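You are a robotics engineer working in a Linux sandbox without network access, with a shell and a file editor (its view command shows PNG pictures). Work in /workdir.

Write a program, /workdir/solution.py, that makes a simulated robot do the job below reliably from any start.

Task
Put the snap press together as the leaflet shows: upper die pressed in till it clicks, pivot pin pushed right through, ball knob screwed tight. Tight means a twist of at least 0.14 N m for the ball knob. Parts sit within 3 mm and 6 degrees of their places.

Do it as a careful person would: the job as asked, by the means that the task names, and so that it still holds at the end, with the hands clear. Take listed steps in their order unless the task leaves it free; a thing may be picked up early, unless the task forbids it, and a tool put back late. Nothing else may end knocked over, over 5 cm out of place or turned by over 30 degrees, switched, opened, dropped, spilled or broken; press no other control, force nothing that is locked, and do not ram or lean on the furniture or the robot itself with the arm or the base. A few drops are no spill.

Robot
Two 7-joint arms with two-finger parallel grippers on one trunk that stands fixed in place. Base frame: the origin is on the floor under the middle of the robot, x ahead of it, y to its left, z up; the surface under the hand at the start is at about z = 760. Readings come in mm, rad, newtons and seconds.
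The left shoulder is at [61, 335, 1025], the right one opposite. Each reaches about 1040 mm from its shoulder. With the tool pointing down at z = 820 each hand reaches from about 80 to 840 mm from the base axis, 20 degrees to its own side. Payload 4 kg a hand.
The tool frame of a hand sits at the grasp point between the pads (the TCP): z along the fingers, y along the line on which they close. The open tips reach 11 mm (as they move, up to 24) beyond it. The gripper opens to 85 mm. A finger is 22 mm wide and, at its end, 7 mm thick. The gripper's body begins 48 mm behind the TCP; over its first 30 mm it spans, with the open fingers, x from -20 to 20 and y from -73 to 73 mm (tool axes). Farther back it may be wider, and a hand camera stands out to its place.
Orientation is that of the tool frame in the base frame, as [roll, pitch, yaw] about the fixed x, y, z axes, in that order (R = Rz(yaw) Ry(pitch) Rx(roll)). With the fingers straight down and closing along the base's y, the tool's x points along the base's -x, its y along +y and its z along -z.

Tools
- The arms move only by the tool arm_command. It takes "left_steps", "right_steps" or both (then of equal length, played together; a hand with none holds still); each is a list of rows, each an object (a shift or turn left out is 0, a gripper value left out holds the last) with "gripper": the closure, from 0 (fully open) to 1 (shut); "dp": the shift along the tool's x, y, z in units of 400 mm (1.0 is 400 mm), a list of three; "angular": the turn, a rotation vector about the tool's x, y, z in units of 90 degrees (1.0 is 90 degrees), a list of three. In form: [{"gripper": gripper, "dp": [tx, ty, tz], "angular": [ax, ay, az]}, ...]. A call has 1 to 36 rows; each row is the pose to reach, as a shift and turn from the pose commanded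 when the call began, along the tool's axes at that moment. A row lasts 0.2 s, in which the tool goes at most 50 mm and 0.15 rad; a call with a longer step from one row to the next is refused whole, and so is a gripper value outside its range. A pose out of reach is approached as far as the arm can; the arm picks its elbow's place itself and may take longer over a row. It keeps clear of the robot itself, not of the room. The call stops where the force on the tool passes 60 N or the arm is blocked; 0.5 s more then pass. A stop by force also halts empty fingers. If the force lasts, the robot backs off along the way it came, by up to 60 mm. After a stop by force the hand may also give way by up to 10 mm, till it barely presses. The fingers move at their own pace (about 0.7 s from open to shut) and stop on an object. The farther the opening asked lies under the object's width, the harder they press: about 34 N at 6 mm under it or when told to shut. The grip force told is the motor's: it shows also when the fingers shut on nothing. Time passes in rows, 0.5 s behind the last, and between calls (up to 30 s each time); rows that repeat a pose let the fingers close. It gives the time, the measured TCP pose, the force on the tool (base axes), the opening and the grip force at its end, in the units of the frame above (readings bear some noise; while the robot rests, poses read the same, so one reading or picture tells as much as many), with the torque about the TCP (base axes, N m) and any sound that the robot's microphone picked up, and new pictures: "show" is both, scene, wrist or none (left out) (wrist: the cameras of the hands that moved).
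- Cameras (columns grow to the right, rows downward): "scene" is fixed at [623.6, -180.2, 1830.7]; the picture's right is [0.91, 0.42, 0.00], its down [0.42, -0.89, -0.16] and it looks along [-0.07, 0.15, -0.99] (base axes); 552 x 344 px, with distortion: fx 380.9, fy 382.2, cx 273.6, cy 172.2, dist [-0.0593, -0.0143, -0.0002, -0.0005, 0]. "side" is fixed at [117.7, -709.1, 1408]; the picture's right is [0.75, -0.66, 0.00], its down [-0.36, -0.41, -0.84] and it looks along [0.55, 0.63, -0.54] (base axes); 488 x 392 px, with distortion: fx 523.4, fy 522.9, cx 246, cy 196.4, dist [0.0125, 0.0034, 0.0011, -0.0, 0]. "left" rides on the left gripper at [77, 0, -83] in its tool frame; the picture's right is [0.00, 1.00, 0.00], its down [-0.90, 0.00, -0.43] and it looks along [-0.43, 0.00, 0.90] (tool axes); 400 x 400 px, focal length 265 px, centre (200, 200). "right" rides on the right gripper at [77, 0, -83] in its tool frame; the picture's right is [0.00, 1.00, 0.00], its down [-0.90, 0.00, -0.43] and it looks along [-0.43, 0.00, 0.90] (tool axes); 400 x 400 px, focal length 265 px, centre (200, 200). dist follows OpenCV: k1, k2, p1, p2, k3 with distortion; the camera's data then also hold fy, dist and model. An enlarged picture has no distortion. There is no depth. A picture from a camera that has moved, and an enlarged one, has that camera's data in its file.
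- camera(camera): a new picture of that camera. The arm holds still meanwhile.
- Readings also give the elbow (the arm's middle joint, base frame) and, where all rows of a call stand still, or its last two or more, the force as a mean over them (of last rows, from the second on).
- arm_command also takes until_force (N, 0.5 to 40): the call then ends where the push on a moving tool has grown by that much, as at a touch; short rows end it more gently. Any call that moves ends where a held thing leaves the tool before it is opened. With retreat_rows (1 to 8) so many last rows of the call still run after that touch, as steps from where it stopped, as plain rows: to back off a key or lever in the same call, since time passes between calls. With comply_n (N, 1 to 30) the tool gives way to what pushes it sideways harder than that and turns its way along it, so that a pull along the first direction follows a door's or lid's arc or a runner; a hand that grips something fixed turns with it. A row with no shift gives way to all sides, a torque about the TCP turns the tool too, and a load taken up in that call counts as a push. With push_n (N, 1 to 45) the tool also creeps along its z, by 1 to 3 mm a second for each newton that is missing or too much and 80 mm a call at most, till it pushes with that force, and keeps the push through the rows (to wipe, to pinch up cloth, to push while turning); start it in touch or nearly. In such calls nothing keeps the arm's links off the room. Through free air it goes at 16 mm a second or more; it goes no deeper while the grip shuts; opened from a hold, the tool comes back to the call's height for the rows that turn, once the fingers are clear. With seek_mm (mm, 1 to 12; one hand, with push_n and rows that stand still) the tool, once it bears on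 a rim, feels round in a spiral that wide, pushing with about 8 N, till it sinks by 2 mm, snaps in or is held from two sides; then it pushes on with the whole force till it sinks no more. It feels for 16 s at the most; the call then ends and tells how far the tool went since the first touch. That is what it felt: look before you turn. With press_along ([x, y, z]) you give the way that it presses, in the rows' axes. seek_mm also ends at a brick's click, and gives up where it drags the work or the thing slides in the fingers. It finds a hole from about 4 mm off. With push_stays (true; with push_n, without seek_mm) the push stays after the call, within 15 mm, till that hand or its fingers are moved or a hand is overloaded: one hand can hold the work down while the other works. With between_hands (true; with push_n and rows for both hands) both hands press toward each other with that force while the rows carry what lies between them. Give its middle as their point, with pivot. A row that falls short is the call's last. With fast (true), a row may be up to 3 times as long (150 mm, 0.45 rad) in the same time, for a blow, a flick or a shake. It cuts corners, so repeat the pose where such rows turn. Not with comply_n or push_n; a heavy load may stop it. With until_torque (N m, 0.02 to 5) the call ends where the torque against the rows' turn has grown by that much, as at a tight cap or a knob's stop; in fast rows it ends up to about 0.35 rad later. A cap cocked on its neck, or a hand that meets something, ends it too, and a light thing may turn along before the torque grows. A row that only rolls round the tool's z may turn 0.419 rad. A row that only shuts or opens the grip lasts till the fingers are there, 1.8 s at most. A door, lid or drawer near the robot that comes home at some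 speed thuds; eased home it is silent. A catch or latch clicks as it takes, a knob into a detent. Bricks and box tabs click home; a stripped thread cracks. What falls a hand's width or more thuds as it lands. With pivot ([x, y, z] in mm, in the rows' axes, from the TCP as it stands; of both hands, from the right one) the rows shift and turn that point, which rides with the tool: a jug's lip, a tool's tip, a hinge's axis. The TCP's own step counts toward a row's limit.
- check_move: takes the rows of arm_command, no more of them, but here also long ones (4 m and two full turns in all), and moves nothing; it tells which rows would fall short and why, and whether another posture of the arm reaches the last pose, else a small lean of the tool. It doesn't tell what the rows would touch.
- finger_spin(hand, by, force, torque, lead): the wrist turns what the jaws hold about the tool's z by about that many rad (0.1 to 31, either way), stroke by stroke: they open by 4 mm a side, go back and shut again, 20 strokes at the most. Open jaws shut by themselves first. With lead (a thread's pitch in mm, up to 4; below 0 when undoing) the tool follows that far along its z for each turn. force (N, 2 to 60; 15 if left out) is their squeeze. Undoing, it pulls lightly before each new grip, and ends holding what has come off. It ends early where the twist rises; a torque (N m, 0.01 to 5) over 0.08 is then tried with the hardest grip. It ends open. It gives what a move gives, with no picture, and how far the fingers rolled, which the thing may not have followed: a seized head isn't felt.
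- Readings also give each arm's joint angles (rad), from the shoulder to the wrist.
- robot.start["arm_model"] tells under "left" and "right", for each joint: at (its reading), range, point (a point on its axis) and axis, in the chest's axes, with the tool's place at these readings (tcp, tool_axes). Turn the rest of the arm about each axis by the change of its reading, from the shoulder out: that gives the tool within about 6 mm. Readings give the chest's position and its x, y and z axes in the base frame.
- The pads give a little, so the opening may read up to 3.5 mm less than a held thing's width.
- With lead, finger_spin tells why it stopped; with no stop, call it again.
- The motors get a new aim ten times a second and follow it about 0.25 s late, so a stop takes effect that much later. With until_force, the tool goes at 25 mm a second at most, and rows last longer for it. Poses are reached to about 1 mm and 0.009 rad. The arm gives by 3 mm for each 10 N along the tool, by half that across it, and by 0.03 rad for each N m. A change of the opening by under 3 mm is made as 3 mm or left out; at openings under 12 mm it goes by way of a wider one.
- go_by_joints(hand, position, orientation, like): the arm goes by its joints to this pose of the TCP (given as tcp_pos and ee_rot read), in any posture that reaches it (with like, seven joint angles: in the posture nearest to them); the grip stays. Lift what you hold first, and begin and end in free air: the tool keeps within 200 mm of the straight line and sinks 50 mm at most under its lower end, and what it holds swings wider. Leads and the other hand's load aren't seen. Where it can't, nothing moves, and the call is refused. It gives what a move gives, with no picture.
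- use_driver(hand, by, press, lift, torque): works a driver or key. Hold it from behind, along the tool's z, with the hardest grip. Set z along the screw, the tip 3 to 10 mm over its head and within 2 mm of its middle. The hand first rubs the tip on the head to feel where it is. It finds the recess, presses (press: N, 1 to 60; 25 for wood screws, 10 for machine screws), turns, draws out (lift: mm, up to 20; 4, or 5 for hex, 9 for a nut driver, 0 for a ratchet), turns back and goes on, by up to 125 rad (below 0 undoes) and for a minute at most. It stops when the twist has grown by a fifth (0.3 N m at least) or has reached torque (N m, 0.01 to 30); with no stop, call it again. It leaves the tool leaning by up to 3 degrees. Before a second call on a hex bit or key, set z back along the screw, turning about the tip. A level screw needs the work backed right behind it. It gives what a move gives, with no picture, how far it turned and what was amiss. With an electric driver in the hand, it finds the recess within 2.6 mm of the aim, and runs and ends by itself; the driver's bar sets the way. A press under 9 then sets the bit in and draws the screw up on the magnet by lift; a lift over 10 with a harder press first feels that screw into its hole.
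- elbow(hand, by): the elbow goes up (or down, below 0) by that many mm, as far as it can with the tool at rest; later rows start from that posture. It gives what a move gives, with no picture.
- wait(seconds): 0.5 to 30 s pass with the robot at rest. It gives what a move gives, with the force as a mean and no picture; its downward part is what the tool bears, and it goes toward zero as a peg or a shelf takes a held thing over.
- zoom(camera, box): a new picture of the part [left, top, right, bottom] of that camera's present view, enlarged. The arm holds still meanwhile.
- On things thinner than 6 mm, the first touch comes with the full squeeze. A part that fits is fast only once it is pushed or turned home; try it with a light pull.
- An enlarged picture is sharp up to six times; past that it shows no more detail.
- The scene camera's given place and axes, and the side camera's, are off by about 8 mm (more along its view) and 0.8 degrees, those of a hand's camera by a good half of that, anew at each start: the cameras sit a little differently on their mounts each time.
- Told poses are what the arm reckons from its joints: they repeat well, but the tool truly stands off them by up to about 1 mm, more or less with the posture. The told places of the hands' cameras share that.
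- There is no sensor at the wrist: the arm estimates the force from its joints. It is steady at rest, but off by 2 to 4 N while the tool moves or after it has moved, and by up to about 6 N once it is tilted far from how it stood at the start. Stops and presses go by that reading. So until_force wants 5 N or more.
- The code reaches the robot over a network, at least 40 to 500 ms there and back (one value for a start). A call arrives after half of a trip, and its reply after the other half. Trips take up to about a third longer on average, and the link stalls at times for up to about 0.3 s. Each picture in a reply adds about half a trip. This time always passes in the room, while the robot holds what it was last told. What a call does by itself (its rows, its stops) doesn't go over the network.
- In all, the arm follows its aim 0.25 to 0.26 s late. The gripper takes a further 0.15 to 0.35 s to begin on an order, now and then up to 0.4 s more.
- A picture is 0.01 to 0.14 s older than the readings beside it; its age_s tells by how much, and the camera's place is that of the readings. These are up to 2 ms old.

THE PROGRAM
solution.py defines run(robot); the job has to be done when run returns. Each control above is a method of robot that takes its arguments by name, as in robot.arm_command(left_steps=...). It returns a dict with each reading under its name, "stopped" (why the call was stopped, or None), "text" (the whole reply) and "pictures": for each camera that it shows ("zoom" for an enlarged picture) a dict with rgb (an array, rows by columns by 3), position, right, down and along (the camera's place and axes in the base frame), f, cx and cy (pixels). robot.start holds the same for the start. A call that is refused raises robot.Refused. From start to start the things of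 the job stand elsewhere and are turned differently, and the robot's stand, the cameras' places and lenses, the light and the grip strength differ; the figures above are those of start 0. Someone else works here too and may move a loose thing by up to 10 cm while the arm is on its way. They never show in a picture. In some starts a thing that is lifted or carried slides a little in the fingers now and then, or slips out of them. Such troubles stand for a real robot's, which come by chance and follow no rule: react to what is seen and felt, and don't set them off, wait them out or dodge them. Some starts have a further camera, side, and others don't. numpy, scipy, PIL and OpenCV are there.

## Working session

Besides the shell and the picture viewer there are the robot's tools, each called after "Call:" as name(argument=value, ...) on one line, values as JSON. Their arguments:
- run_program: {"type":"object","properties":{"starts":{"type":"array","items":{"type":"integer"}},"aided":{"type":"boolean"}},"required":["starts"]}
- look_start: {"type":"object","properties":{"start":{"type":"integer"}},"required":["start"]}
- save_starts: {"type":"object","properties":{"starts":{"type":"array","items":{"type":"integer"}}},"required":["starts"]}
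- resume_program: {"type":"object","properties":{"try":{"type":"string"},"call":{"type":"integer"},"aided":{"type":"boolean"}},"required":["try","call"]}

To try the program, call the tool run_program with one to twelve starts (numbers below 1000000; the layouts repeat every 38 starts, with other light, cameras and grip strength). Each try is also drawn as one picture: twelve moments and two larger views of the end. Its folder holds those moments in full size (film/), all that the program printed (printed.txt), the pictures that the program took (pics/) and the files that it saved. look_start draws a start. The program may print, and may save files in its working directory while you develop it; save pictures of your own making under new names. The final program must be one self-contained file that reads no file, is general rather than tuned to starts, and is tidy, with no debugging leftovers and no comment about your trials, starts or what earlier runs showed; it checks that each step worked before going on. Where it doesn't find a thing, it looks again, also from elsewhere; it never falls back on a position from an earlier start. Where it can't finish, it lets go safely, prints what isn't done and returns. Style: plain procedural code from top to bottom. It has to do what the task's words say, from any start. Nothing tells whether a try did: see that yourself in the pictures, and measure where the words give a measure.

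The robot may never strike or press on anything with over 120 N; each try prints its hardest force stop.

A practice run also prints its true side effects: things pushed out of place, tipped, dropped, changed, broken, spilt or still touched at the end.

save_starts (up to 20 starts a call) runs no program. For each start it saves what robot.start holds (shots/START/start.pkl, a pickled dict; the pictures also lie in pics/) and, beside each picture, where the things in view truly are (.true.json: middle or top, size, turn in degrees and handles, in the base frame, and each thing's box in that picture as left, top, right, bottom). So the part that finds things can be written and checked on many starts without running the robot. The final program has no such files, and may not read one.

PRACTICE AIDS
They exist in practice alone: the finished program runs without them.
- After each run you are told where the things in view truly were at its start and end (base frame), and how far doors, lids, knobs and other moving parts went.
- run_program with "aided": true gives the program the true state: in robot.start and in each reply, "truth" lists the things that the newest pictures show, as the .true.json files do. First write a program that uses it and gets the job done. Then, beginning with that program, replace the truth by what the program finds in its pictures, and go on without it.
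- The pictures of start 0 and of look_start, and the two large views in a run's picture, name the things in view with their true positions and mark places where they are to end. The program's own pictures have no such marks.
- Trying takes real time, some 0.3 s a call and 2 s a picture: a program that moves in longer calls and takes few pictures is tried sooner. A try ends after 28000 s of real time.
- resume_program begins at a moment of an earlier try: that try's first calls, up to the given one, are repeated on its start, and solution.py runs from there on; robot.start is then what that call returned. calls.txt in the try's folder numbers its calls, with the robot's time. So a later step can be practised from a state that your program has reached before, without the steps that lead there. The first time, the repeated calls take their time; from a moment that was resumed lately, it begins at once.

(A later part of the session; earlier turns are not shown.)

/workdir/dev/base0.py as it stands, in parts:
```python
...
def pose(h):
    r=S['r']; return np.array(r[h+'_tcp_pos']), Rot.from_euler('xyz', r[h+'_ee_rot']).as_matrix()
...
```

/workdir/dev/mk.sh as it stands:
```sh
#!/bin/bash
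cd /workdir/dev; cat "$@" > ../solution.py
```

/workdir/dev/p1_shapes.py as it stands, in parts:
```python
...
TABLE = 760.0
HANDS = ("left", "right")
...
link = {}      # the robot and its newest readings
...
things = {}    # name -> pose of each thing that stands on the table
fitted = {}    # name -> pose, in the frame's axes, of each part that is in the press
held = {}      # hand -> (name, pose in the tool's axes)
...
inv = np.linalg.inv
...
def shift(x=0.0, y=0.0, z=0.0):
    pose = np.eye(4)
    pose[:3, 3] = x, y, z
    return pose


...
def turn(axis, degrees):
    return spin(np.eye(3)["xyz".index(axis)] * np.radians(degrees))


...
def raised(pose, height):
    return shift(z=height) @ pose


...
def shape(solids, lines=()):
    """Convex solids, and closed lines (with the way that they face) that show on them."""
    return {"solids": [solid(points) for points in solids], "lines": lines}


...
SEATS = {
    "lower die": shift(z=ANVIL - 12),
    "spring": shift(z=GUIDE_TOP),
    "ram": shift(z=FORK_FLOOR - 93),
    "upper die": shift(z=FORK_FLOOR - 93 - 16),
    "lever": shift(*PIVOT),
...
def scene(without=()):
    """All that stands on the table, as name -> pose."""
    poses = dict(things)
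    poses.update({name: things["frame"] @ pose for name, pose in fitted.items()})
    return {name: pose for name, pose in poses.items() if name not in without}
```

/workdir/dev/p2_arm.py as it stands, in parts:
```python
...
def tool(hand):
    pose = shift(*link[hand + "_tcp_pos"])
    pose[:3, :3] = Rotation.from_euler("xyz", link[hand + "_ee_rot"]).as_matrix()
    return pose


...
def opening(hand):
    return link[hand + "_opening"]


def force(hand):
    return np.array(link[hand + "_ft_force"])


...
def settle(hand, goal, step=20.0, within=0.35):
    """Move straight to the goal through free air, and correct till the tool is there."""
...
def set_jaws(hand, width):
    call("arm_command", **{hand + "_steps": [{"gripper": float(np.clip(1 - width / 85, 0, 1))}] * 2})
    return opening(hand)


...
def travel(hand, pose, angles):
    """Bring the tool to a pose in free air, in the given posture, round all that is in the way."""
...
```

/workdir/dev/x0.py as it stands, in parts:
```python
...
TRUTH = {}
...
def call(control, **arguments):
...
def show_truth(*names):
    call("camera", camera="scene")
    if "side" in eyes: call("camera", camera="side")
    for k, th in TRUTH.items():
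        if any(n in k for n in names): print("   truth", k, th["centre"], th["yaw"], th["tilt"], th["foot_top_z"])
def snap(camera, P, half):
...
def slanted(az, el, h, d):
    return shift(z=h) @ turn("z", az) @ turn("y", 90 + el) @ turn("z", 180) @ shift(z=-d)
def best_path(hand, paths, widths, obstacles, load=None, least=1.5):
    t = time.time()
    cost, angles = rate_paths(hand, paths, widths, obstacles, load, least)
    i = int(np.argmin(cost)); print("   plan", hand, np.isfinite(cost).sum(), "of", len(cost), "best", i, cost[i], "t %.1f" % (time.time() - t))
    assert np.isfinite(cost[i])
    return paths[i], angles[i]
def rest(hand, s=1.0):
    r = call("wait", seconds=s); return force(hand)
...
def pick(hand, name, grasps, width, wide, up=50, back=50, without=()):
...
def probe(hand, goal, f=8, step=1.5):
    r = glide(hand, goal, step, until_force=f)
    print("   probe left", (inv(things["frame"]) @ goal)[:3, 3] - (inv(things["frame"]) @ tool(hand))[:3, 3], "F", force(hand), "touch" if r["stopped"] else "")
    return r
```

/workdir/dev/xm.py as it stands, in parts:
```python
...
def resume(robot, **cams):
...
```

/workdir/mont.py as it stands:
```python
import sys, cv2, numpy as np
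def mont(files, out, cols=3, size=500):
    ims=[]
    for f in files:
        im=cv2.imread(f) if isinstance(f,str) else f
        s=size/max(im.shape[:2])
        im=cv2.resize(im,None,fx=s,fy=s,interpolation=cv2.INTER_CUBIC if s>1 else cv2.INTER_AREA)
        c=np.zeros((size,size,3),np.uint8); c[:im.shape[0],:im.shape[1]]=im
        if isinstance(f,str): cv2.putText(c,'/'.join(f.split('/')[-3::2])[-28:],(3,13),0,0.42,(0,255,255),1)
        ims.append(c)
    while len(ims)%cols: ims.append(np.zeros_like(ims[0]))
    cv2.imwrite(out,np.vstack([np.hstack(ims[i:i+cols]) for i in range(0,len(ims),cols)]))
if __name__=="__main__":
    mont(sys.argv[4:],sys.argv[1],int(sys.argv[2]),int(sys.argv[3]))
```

```bash
cd /workdir; head -12 runs/018_start0/printed.txt | cut -c1-200; tail -1 runs/018_start0/calls.txt; cat > dev/x7.py <<'E'
def run(robot):
    resume(robot); F = things["frame"] = shift(651.7, -190.7, TABLE) @ turn("z", 125.85)
    for n in ("lower die", "spring", "ram", "upper die", "lever", "pin"): things.pop(n, 0); fitted[n] = SEATS[n]
    hand, name = "right", "knob"
    pick(hand, name, [slanted(az, 60, 19, 15) for az in range(0, 360, 30)], 36, 54, without=["rack"])
    G = inv(held[hand][1]); seats = [F @ SEATS[name] @ turn("z", az) @ G for az in range(0, 360, 30)]
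    path, q = best_path(hand, [[raised(s, 35), s] for s in seats], [36, 50], scene())
    print(travel(hand, path[0], q)); settle(hand, raised(path[1], 15), within=0.2); show_truth("knob", "press lever"); print(F @ SEATS[name][:, 3])
    snap("side", (F @ SEATS[name])[:3, 3], 50)
    print(rest(hand)); probe(hand, raised(path[1], 0), 6, step=1); show_truth("knob", "press lever", "frame"); print(rest(hand))
    snap("side", (F @ SEATS[name])[:3, 3], 50)
    print(set_jaws(hand, 50)); held.pop(hand); fitted[name] = raised(SEATS[name], 8); rest(hand, 2); show_truth("knob")
    settle(hand, tool(hand) @ shift(z=-50), within=3); show_truth("knob"); snap("side", (F @ SEATS[name])[:3, 3], 50)
E
dev/mk.sh p1_shapes.py p2_arm.py x0.py xm.py x7.py
```

```text
[-0.6 -0.9 -4.9]
   probe left [-0.01 -0.3  -2.9 ] F [-1.3 -0.4  2.2] 
   truth press lever [655.0, -194.0, 974.0] 126.0 0 [956.0, 991.0]
[-0.9 -0.3  2.7]
[-1.41  0.77  1.8 ] [  2.3   -0.06 229.5 ]
[-2.44  0.04  3.3 ] [  4.08   0.01 229.3 ]
[-2.63  0.79  3.3 ] [  4.08   0.01 229.3 ]
[-2.43  1.76  3.4 ] [  4.99  -0.27 229.4 ]
[-3.31  1.9   3.8 ] [  5.37  -0.42 229.4 ]
   truth snap press frame [634.0, -166.0, 872.0] 126.0 0 [760.0, 983.0]
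   truth press lever [653.0, -192.0, 974.0] 126.0 0 [956.0, 991.0]
   truth press lever [653.0, -192.0, 974.0] 126.0 0 [956.0, 991.0]
473 576.4 s go_by_joints
```

Call:
resume_program(try="runs/018_start0", call=473, aided=true)

```text
start 0: the program ran to its end; ended at 625 s after 43 calls; force stops 0; side effects: none; picture: runs/019_start0/film.png
truly, at the start (base frame, mm): snap press frame middle [634.0, -166.0, 872.0], turned 126.0 degrees; lower die middle [656.0, 89.0, 775.0], turned 101.0 degrees; return spring middle [482.0, -17.0, 776.0], turned -118.0 degrees; square ram middle [718.0, 97.0, 812.0], turned -108.0 degrees; press lever middle [468.0, -221.0, 785.0], turned -88.0 degrees; pivot pin middle [651.0, -334.0, 778.0], turned -131.0 degrees; upper die middle [579.0, 84.0, 772.0], turned -133.0 degrees; ball knob middle [690.0, 11.0, 804.0], turned -108.0 degrees; lever rest middle [469.0, -238.0, 768.0], turned -88.0 degrees; die rack middle [704.0, 54.0, 779.0], turned -108.0 degrees; pin cradle middle [657.0, -340.0, 769.0], turned -131.0 degrees
truly, at the end (base frame, mm): snap press frame middle [634.0, -166.0, 872.0], turned 126.0 degrees; lower die middle [651.0, -191.0, 801.0], turned -156.0 degrees; return spring middle [652.0, -190.0, 928.0], turned 112.0 degrees; square ram middle [652.0, -191.0, 910.0], turned 126.0 degrees; press lever middle [652.0, -192.0, 974.0], turned 126.0 degrees; pivot pin middle [609.0, -116.0, 968.0], turned 127.0 degrees; upper die middle [652.0, -191.0, 860.0], turned -92.0 degrees; ball knob middle [710.0, -272.0, 1005.0], turned -110.0 degrees; pin cradle middle [657.0, -339.0, 769.0], turned -132.0 degrees; lever rest middle [468.0, -238.0, 768.0], turned -88.0 degrees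; snap press leaflet middle [910.0, -50.0, 893.0], turned -108.0 degrees; die rack middle [704.0, 54.0, 779.0], turned -108.0 degrees
   plan right 4 of 12 best 3 0.03313669617700991 t 0.0
   travel True t 8.3
   grip knob 35.6 33.0 [-2.4  1.1 -2.7]
   lifted 35.6 [-2.4  1.  -2.6] [-2.8  1.  -1.5]
   plan right 5 of 12 best 4 0.051740193444947215 t 0.0
True
   truth press lever [653.0, -192.0, 974.0] 126.0 0 [956.0, 991.0]
   truth ball knob [709.0, -271.0, 1013.0] -110.0 1 [994.0, 1031.0]
[ 710.09 -271.51  979.2     1.  ]
[-1.3  0.9 -2.5]
   probe left [ 1.06 -0.24 -5.7 ] F [ 0.9 -1.2 -1.1] touch
   truth snap press frame [634.0, -166.0, 872.0] 126.0 0 [760.0, 983.0]
   truth press lever [652.0, -192.0, 974.0] 126.0 1 [955.0, 993.0]
   truth ball knob [710.0, -272.0, 1004.0] -111.0 1 [985.0, 1023.0]
[ 0.7 -1.2 -0.8]
49.6
   truth ball knob [710.0, -272.0, 1005.0] -110.0 0 [986.0, 1023.0]
   truth ball knob [710.0, -272.0, 1005.0] -110.0 0 [986.0, 1023.0]
```

```bash
cd /workdir; tail -1 runs/019_start0/calls.txt; python3 mont.py pics/m.png 3 500 runs/018_start0/pics/*zoom.png runs/019_start0/pics/*zoom.png; cat > dev/x8.py <<'E'
def run(robot):
    resume(robot); F = things["frame"] = shift(651.7, -190.7, TABLE) @ turn("z", 125.85)
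    for n in ("lower die", "spring", "ram", "upper die", "lever", "pin", "knob"): things.pop(n, 0); fitted[n] = SEATS[n]
    fitted["knob"] = raised(SEATS["knob"], 7); fitted["pin"] = SEATS["pin"] @ shift(z=7)
    hand = "right"; way = F[:3, 1]
    set_jaws(hand, 0); S = F @ SEATS["pin"]
    paths = [[S @ shift(z=z) @ slanted(az, 0, 11, 17) @ turn("z", f) for z in (45, 25)] for az in range(0, 360, 15) for f in (0, 180)]
    paths = [p for p in paths if p[0][2, 2] < -0.8]
    path, q = best_path(hand, paths, [0], scene())
    print(travel(hand, path[0], q)); settle(hand, path[1]); show_truth("pivot", "frame"); print(F[:3, :3].T @ rest(hand))
    settle(hand, shift(*(way * 11)) @ path[1], step=2); show_truth("pivot", "frame")
    for k in range(9):
        call("arm_command", right_steps=[{"dp": list(tool(hand)[:3, :3].T @ way / 400 * 1.2)}] * 3)
        print(k, (inv(S) @ tool(hand))[2, 3] - 11 + 17 * 0 - 12, F[:3, :3].T @ force(hand)); show_truth("pivot", "frame")
        if TRUTH["snap press frame"]["tilt"] > 0 or abs(way @ force(hand)) > 20: break
    settle(hand, path[0], within=2); show_truth("pivot", "frame"); snap(hand, S[:3, 3], 40)
    fitted["pin"] = SEATS["pin"]
    set_jaws(hand, 54); K = F @ fitted["knob"]
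    path, q = best_path(hand, [[K @ slanted(az, 90, 19, 15 + d) for d in (40, 0)] for az in range(0, 360, 30)], [36, 54], scene(["knob"]))
    print(travel(hand, path[0], q)); settle(hand, path[1]); show_truth("knob", "pivot")
    for k in range(4):
        r = call("finger_spin", hand=hand, by=12.6, force=15, torque=0.2, lead=1.25); print(r["stopped"], (inv(F) @ tool(hand))[:3, 3], link["right_wrist_torque"], force(hand), opening(hand))
        print([l for l in r["text"].split("\n") if not l.startswith(("left", "right", "truth", "chest"))][:6], [k for k in r if not k.startswith(HANDS)])
        show_truth("knob", "pivot", "frame", "press lever")
    settle(hand, raised(tool(hand), 50), within=3); snap("side", K[:3, 3], 50); show_truth("knob", "pivot", "frame", "press lever")
E
dev/mk.sh p1_shapes.py p2_arm.py x0.py xm.py x8.py
```

```text
516 625.2 s zoom
```

Call:
resume_program(try="runs/019_start0", call=515, aided=true)

```text
start 0: the program crashed; ended at 658 s after 46 calls; force stops 0; side effects: none; picture: runs/020_start0/film.png
truly, at the start (base frame, mm): snap press frame middle [634.0, -166.0, 872.0], turned 126.0 degrees; lower die middle [656.0, 89.0, 775.0], turned 101.0 degrees; return spring middle [482.0, -17.0, 776.0], turned -118.0 degrees; square ram middle [718.0, 97.0, 812.0], turned -108.0 degrees; press lever middle [468.0, -221.0, 785.0], turned -88.0 degrees; pivot pin middle [651.0, -334.0, 778.0], turned -131.0 degrees; upper die middle [579.0, 84.0, 772.0], turned -133.0 degrees; ball knob middle [690.0, 11.0, 804.0], turned -108.0 degrees; lever rest middle [469.0, -238.0, 768.0], turned -88.0 degrees; die rack middle [704.0, 54.0, 779.0], turned -108.0 degrees; pin cradle middle [657.0, -340.0, 769.0], turned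 -131.0 degrees
truly, at the end (base frame, mm): snap press frame middle [634.0, -166.0, 872.0], turned 126.0 degrees; lower die middle [651.0, -191.0, 801.0], turned -156.0 degrees; return spring middle [652.0, -190.0, 928.0], turned 112.0 degrees; square ram middle [652.0, -190.0, 910.0], turned 126.0 degrees; press lever middle [653.0, -192.0, 974.0], turned 126.0 degrees; pivot pin middle [604.0, -119.0, 968.0], turned 126.0 degrees; upper die middle [652.0, -190.0, 860.0], turned -92.0 degrees; ball knob middle [710.0, -271.0, 1005.0], turned -114.0 degrees; die rack middle [704.0, 54.0, 779.0], turned -108.0 degrees; snap press leaflet middle [910.0, -50.0, 893.0], turned -108.0 degrees; lever rest middle [468.0, -238.0, 768.0], turned -88.0 degrees; pin cradle middle [657.0, -339.0, 769.0], turned -132.0 degrees
   plan right 8 of 10 best 0 0.08185727823376752 t 0.0
True
   truth snap press frame [634.0, -166.0, 872.0] 126.0 0 [760.0, 983.0]
   truth pivot pin [609.0, -117.0, 968.0] 127.0 92 [956.0, 980.0]
[ 0.24 -0.18 -1.6 ]
   truth snap press frame [634.0, -166.0, 872.0] 126.0 0 [760.0, 983.0]
   truth pivot pin [605.0, -119.0, 968.0] 126.0 91 [956.0, 979.0]
0 1.166969916009009 [ 0.12  1.02 -1.  ]
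   truth snap press frame [634.0, -166.0, 872.0] 126.0 0 [760.0, 983.0]
   truth pivot pin [605.0, -119.0, 968.0] 126.0 91 [956.0, 979.0]
1 -0.08072671752915994 [ 0.99 -0.34 -0.7 ]
   truth snap press frame [634.0, -166.0, 872.0] 126.0 0 [760.0, 983.0]
   truth pivot pin [604.0, -120.0, 968.0] 126.0 91 [956.0, 979.0]
2 -0.4635144567570819 [ 0.32 -2.45 -1.  ]
   truth snap press frame [634.0, -166.0, 872.0] 126.0 0 [760.0, 983.0]
   truth pivot pin [604.0, -120.0, 968.0] 126.0 90 [957.0, 979.0]
3 -0.603136284479092 [-1.32 -4.72 -0.1 ]
   truth snap press frame [634.0, -166.0, 872.0] 126.0 0 [760.0, 983.0]
   truth pivot pin [604.0, -120.0, 968.0] 126.0 90 [957.0, 979.0]
4 -1.1030570714801797 [-0.77 -4.99 -1.2 ]
   truth snap press frame [634.0, -166.0, 872.0] 126.0 0 [760.0, 984.0]
   truth pivot pin [603.0, -120.0, 968.0] 126.0 90 [957.0, 979.0]
5 -3.066662475547048 [-0.48 -5.45 -0.9 ]
   truth snap press frame [633.0, -167.0, 872.0] 126.0 1 [760.0, 984.0]
   truth pivot pin [602.0, -121.0, 968.0] 126.0 89 [957.0, 980.0]
   truth snap press frame [634.0, -166.0, 872.0] 126.0 0 [760.0, 983.0]
   truth pivot pin [604.0, -119.0, 968.0] 126.0 91 [956.0, 979.0]
   plan right 0 of 12 best 0 inf t 0.0
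Traceback (most recent call last):
  File "solution.py", line 656, in run
    path, q = best_path(hand, [[K @ slanted(az, 90, 19, 15 + d) for d in (40, 0)] for az in range(0, 360, 30)], [36, 54], scene(["knob"]))
              ~~~~~~~~~^^^^^^^^^^^^^^^^^^^^^^^^^^^^^^^^^^^^^^^^^^^^^^^^^^^^^^^^^^^^^^^^^^^^^^^^^^^^^^^^^^^^^^^^^^^^^^^^^^^^^^^^^^^^^^^^^^^
  File "solution.py", line 591, in best_path
    assert np.isfinite(cost[i])
           ~~~~~~~~~~~^^^^^^^^^
AssertionError
```

View /workdir/pics/m.png

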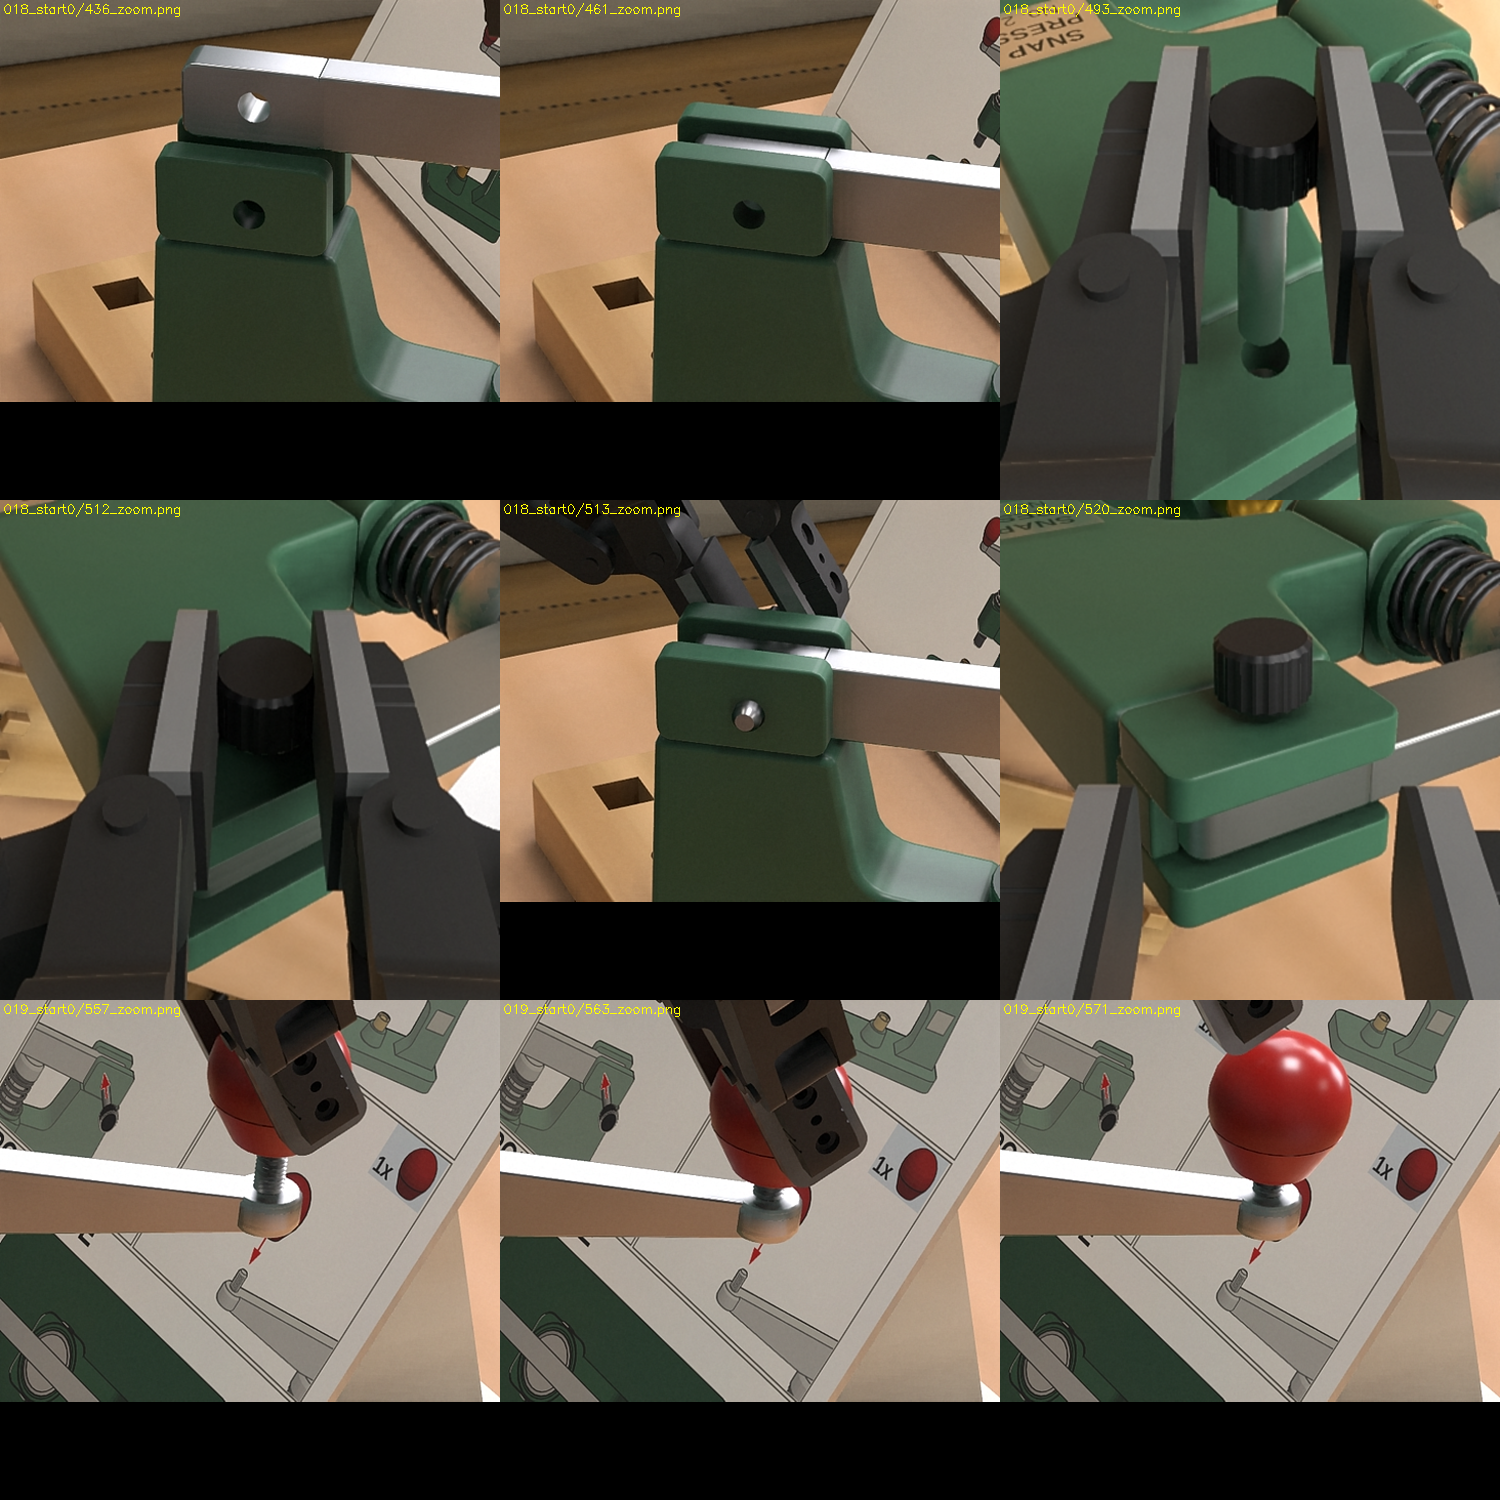

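```bash
cd /workdir; tail -1 runs/020_start0/calls.txt; python3 - <<'E'
s=open('dev/x8.py').read()
a=s.index('    set_jaws(hand, 0); S'); b=s.index('    fitted["pin"] = SEATS["pin"]\n')
s=s[:a]+'    show_truth("pivot"); rest(hand, 30); rest(hand, 30); show_truth("pivot")\n'+s[b:]
s=s.replace("for d in (40, 0)","for d in (16, 0)")
open('dev/x9.py','w').write(s)
E
dev/mk.sh p1_shapes.py p2_arm.py x0.py xm.py x9.py
```

```text
561 657.8 s arm_command
```

Call:
resume_program(try="runs/020_start0", call=561, aided=true)

```text
start 0: the program ran to its end; ended at 946 s after 40 calls; force stops 0; side effects: none; picture: runs/021_start0/film.png
truly, at the start (base frame, mm): snap press frame middle [634.0, -166.0, 872.0], turned 126.0 degrees; lower die middle [656.0, 89.0, 775.0], turned 101.0 degrees; return spring middle [482.0, -17.0, 776.0], turned -118.0 degrees; square ram middle [718.0, 97.0, 812.0], turned -108.0 degrees; press lever middle [468.0, -221.0, 785.0], turned -88.0 degrees; pivot pin middle [651.0, -334.0, 778.0], turned -131.0 degrees; upper die middle [579.0, 84.0, 772.0], turned -133.0 degrees; ball knob middle [690.0, 11.0, 804.0], turned -108.0 degrees; lever rest middle [469.0, -238.0, 768.0], turned -88.0 degrees; die rack middle [704.0, 54.0, 779.0], turned -108.0 degrees; pin cradle middle [657.0, -340.0, 769.0], turned -131.0 degrees
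truly, at the end (base frame, mm): snap press frame middle [634.0, -166.0, 872.0], turned 126.0 degrees; lower die middle [651.0, -191.0, 801.0], turned -156.0 degrees; return spring middle [652.0, -190.0, 928.0], turned 112.0 degrees; square ram middle [652.0, -190.0, 910.0], turned 126.0 degrees; press lever middle [650.0, -194.0, 974.0], turned 124.0 degrees; pivot pin middle [605.0, -120.0, 968.0], turned 127.0 degrees; upper die middle [652.0, -190.0, 860.0], turned -92.0 degrees; ball knob middle [705.0, -276.0, 997.0], turned -113.0 degrees; pin cradle middle [657.0, -339.0, 769.0], turned -132.0 degrees; snap press leaflet middle [910.0, -50.0, 893.0], turned -108.0 degrees; lever rest middle [468.0, -238.0, 768.0], turned -88.0 degrees; die rack middle [704.0, 54.0, 779.0], turned -108.0 degrees
to the torque asked for [-101.57    6.27  258.4 ] [0.19, 0.07, 0.08] [ 0.1 -1.4 -0.8] 52.4
['time_s: 928.1', 'fingers rolled: 11.99', 'strokes: 6', 'stopped: the twist at the wrist rose to the torque asked for'] ['stopped', 'text', 'time_s', 'chest position', 'chest axes', 'fingers rolled', 'strokes', 'truth', 'pictures']
   truth snap press frame [634.0, -166.0, 872.0] 126.0 0 [760.0, 983.0]
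   truth press lever [650.0, -194.0, 974.0] 124.0 0 [956.0, 991.0]
   truth pivot pin [605.0, -120.0, 968.0] 127.0 91 [956.0, 979.0]
   truth ball knob [705.0, -276.0, 997.0] -111.0 0 [979.0, 1016.0]
   [30] stopped: finger_spin the twist at the wrist rose to the torque asked for
   [30] finger_spin ['fingers rolled: 0.035', 'strokes: 2']
the twist at the wrist rose to the torque asked for [-101.88    6.01  258.7 ] [0.18, -0.04, 0.13] [ 0.6 -0.6 -1.1] 51.6
['time_s: 940.7', 'fingers rolled: 0.035', 'strokes: 2', 'stopped: the twist at the wrist rose to the torque asked for'] ['stopped', 'text', 'time_s', 'chest position', 'chest axes', 'fingers rolled', 'strokes', 'truth', 'pictures']
   truth snap press frame [634.0, -166.0, 872.0] 126.0 0 [760.0, 983.0]
   truth press lever [650.0, -194.0, 974.0] 124.0 0 [956.0, 991.0]
   truth pivot pin [605.0, -120.0, 968.0] 127.0 91 [956.0, 979.0]
   truth ball knob [705.0, -276.0, 997.0] -113.0 0 [979.0, 1016.0]
   [33] arm_command ['right hand out of reach, approached as far as the arm can: row 2 (row 2: joint 4, 6 at its end (1 is at the shoulder); short by 7.0 mm and 0.0 rad)']
   [34] arm_command ['right hand out of reach, approached as far as the arm can: row 1 (row 1: joint 4, 6 at its end (1 is at the shoulder); short by 8.0 mm and 0.0 rad)']
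   [35] arm_command ['right hand out of reach, approached as far as the arm can: row 1 (row 1: joint 4, 6 at its end (1 is at the shoulder); short by 7.0 mm and 0.0 rad)']
   [36] arm_command ['right hand out of reach, approached as far as the arm can: row 1 (row 1: joint 4, 6 at its end (1 is at the shoulder); short by 14.0 mm and 0.017 rad)']
   [37] arm_command ['right hand out of reach, approached as far as the arm can: row 1 (row 1: joint 4, 6 at its end (1 is at the shoulder); short by 13.0 mm and 0.017 rad)']
   truth snap press frame [634.0, -166.0, 872.0] 126.0 0 [760.0, 983.0]
   truth press lever [650.0, -194.0, 974.0] 124.0 0 [956.0, 991.0]
   truth pivot pin [605.0, -120.0, 968.0] 127.0 91 [956.0, 979.0]
   truth ball knob [705.0, -276.0, 997.0] -113.0 0 [979.0, 1016.0]
```

```bash
cd /workdir; cut -c1-230 runs/021_start0/printed.txt | head -32
```

```text
   truth pivot pin [604.0, -119.0, 968.0] 126.0 91 [956.0, 979.0]
   truth pivot pin [604.0, -119.0, 968.0] 126.0 91 [956.0, 979.0]
   plan right 12 of 12 best 5 3.2596060617630123 t 0.0
True
   truth pivot pin [604.0, -119.0, 968.0] 126.0 91 [956.0, 979.0]
   truth ball knob [710.0, -271.0, 1005.0] -114.0 0 [986.0, 1023.0]
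   [21] finger_spin ['fingers rolled: 12.601', 'strokes: 5']
None [-100.47    2.15  259.4 ] [-0.03, -0.2, 0.05] [-0.4 -0.4 -0.8] 51.6
['time_s: 794.9', 'fingers rolled: 12.601', 'strokes: 5'] ['stopped', 'text', 'time_s', 'chest position', 'chest axes', 'fingers rolled', 'strokes', 'truth', 'pictures']
   truth snap press frame [634.0, -166.0, 872.0] 126.0 0 [760.0, 983.0]
   truth press lever [652.0, -192.0, 974.0] 125.0 0 [956.0, 991.0]
   truth pivot pin [605.0, -119.0, 968.0] 127.0 91 [956.0, 979.0]
   truth ball knob [709.0, -272.0, 1002.0] -116.0 0 [984.0, 1021.0]
   [24] finger_spin ['fingers rolled: 12.601', 'strokes: 5']
None [-100.06    4.94  258.1 ] [0.27, 0.09, 0.11] [-0.2 -1.4 -1.9] 52.0
['time_s: 857.2', 'fingers rolled: 12.601', 'strokes: 5'] ['stopped', 'text', 'time_s', 'chest position', 'chest axes', 'fingers rolled', 'strokes', 'truth', 'pictures']
   truth snap press frame [634.0, -166.0, 872.0] 126.0 0 [760.0, 983.0]
   truth press lever [651.0, -193.0, 974.0] 124.0 0 [956.0, 991.0]
   truth pivot pin [605.0, -119.0, 968.0] 127.0 91 [956.0, 979.0]
   truth ball knob [706.0, -274.0, 1000.0] -119.0 0 [981.0, 1018.0]
   [27] stopped: finger_spin the twist at the wrist rose to the torque asked for
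   [27] finger_spin ['fingers rolled: 11.99', 'strokes: 6']
the twist at the wrist rose to the torque asked for [-101.57    6.27  258.4 ] [0.19, 0.07, 0.08] [ 0.1 -1.4 -0.8] 52.4
['time_s: 928.1', 'fingers rolled: 11.99', 'strokes: 6', 'stopped: the twist at the wrist rose to the torque asked for'] ['stopped', 'text', 'time_s', 'chest position', 'chest axes', 'fingers rolled', 'strokes', 'truth', 'pictures
   truth snap press frame [634.0, -166.0, 872.0] 126.0 0 [760.0, 983.0]
   truth press lever [650.0, -194.0, 974.0] 124.0 0 [956.0, 991.0]
   truth pivot pin [605.0, -120.0, 968.0] 127.0 91 [956.0, 979.0]
   truth ball knob [705.0, -276.0, 997.0] -111.0 0 [979.0, 1016.0]
   [30] stopped: finger_spin the twist at the wrist rose to the torque asked for
   [30] finger_spin ['fingers rolled: 0.035', 'strokes: 2']
the twist at the wrist rose to the torque asked for [-101.88    6.01  258.7 ] [0.18, -0.04, 0.13] [ 0.6 -0.6 -1.1] 51.6
['time_s: 940.7', 'fingers rolled: 0.035', 'strokes: 2', 'stopped: the twist at the wrist rose to the torque asked for'] ['stopped', 'text', 'time_s', 'chest position', 'chest axes', 'fingers rolled', 'strokes', 'truth', 'pictures
```

```bash
cd /workdir; python3 - <<'E'
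import pickle,numpy as np
np.set_printoptions(precision=2,suppress=True,linewidth=170)
for s in range(20):
    st=pickle.load(open(f'shots/{s}/start.pkl','rb')); p=st['pictures']['scene']
    R=np.array([p['right'],p['down'],p['along']]); P=np.array([[250,-420,760],[250,420,760],[850,-420,760],[850,420,760]])
    q=(P-p['position'])@R.T; uv=q[:,:2]/q[:,2:]*p['f']+(p['cx'],p['cy'])
    print(s,p['position'].round(),p['along'],p['rgb'].shape[:2],p['f'],uv.round().astype(int).tolist(),list(st['pictures']),st['left_tcp_pos'],st['right_tcp_pos'],np.round(st['chest position']))
E
python3 mont.py pics/m.png 4 400 shots/{1,2,3,4,5,6,8,9,12,13,15,19}/pics/000_scene.png
```

```text
0 [ 624. -180. 1831.] [-0.07  0.15 -0.99] (344, 552) 380.9 [[113, 257], [246, 4], [313, 356], [428, 82]] ['scene', 'right', 'left', 'side'] [445.9, 111.0, 1102.1] [406.2, -216.8, 1097.6] [  -0.    0. 1025.]
1 [ 359. -184. 1856.] [ 0.17  0.23 -0.96] (344, 552) 352.7 [[292, 373], [140, 144], [449, 244], [286, 53]] ['scene', 'right', 'left', 'side'] [414.8, 198.4, 1152.1] [443.1, -121.3, 1071.9] [  -0.    0. 1025.]
2 [ 590.   -1. 1828.] [-0.06  0.18 -0.98] (344, 552) 366.7 [[105, 350], [214, 76], [316, 428], [400, 136]] ['scene', 'right', 'left', 'side'] [385.3, 250.6, 1121.2] [452.5, -85.0, 1064.3] [  -0.   -0. 1025.]
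3 [ 341.  103. 1835.] [ 0.2  -0.08 -0.98] (344, 552) 411.8 [[473, 222], [166, 348], [378, 29], [98, 130]] ['scene', 'right', 'left', 'side'] [408.3, 212.9, 1117.9] [436.3, -145.9, 1110.3] [   0.    0. 1025.]
4 [ 399.   10. 1820.] [ 0.18 -0.03 -0.98] (344, 552) 365.3 [[433, 268], [135, 317], [388, 72], [118, 112]] ['scene', 'right', 'left', 'side'] [419.2, 189.8, 1097.3] [431.2, -160.4, 1121.0] [   0.    0. 1025.]
5 [ 461.   92. 1814.] [ 0.1  -0.03 -0.99] (344, 552) 446.9 [[510, 232], [168, 354], [418, 0], [92, 110]] ['scene', 'right', 'left', 'side'] [411.2, 205.4, 1100.8] [404.9, -218.1, 1085.5] [  -0.   -0. 1025.]
6 [ 782. -106. 1792.] [-0.32  0.11 -0.94] (344, 552) 443.1 [[86, 162], [394, 69], [140, 419], [503, 284]] ['scene', 'right', 'left', 'side'] [440.6, 132.1, 1134.7] [342.9, -154.8, 1164.9] [  -0.    0. 1025.]
7 [ 672.  -33. 1833.] [-0.15  0.02 -0.99] (344, 552) 356.2 [[133, 108], [397, 74], [149, 307], [435, 266]] ['scene', 'right', 'left', 'side'] [451.8, 82.7, 1083.5] [410.3, -207.4, 1101.3] [   0.    0. 1025.]
8 [ 334.  182. 1866.] [ 0.2  -0.19 -0.96] (344, 552) 448.0 [[466, 161], [222, 406], [304, 15], [64, 213]] ['scene', 'right', 'left', 'side'] [439.7, 132.7, 1130.8] [395.4, -235.9, 1123.3] [   0.   -0. 1025.]
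9 [ 402.  113. 1819.] [ 0.19 -0.03 -0.98] (344, 552) 391.1 [[483, 279], [163, 328], [433, 69], [145, 108]] ['scene', 'right', 'left', 'side'] [384.4, 251.8, 1134.7] [447.1, -108.0, 1131.6] [  -0.   -0. 1025.]
10 [ 322.  131. 1835.] [ 0.17 -0.09 -0.98] (344, 552) 403.7 [[467, 178], [185, 329], [357, 0], [93, 126]] ['scene', 'right', 'left', 'side'] [466.0, 279.2, 1068.8] [347.7, -144.8, 1165.4] [  -0.   -0. 1025.]
11 [ 743. -212. 1828.] [-0.22  0.17 -0.96] (344, 552) 340.8 [[128, 188], [325, 49], [240, 350], [446, 172]] ['scene', 'right', 'left', 'side'] [433.6, 154.6, 1117.5] [419.6, -189.9, 1107.6] [  -0.    0. 1025.]
12 [ 829.  -66. 1819.] [-0.31  0.1  -0.95] (344, 552) 341.6 [[118, 152], [351, 83], [156, 339], [427, 243]] ['scene', 'right', 'left', 'side'] [428.9, 165.5, 1129.9] [432.2, -156.8, 1148.5] [   0.    0. 1025.]
13 [ 325.   18. 1848.] [ 0.22  0.01 -0.98] (344, 552) 345.3 [[418, 279], [140, 272], [406, 95], [159, 90]] ['scene', 'right', 'left', 'side'] [430.2, 162.5, 1071.4] [429.8, -163.0, 1098.5] [  -0.   -0. 1025.]
14 [ 150. -375. 1846.] [ 0.27  0.31 -0.91] (344, 552) 375.8 [[313, 329], [143, 124], [455, 193], [278, 36]] ['scene', 'right', 'left', 'side'] [541.4, 51.3, 1094.2] [441.8, -316.5, 1083.4] [   0.   -0. 1025.]
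15 [ 420. -296. 1799.] [ 0.06  0.31 -0.95] (344, 552) 351.8 [[219, 351], [188, 82], [435, 309], [359, 56]] ['scene', 'right', 'left', 'side'] [430.6, 161.1, 1070.3] [415.9, -196.6, 1125.8] [  -0.    0. 1025.]
16 [ 848. -187. 1813.] [-0.28  0.28 -0.92] (344, 552) 438.2 [[32, 247], [274, 50], [194, 450], [439, 181]] ['scene', 'right', 'left', 'side'] [439.0, 135.5, 1089.5] [354.7, -124.0, 1165.7] [  -0.    0. 1025.]
17 [ 522.  -66. 1867.] [ 0.07  0.03 -1.  ] (344, 552) 329.9 [[342, 318], [107, 219], [407, 149], [180, 57]] ['scene', 'right', 'left', 'side'] [440.2, 133.6, 1120.7] [388.1, -246.7, 1131.3] [  -0.   -0. 1025.]
18 [ 696.  -59. 1820.] [-0.24  0.04 -0.97] (344, 552) 380.4 [[129, 134], [406, 92], [145, 352], [461, 297]] ['scene', 'right', 'left', 'side'] [436.2, 146.3, 1144.1] [417.5, -192.4, 1161.4] [  -0.    0. 1025.]
19 [ 671.  -72. 1840.] [-0.19 -0.   -0.98] (344, 552) 361.8 [[164, 107], [430, 108], [151, 307], [447, 308]] ['scene', 'right', 'left', 'side'] [449.7, 99.3, 1114.2] [440.5, -319.9, 1110.0] [   0.    0. 1025.]
```

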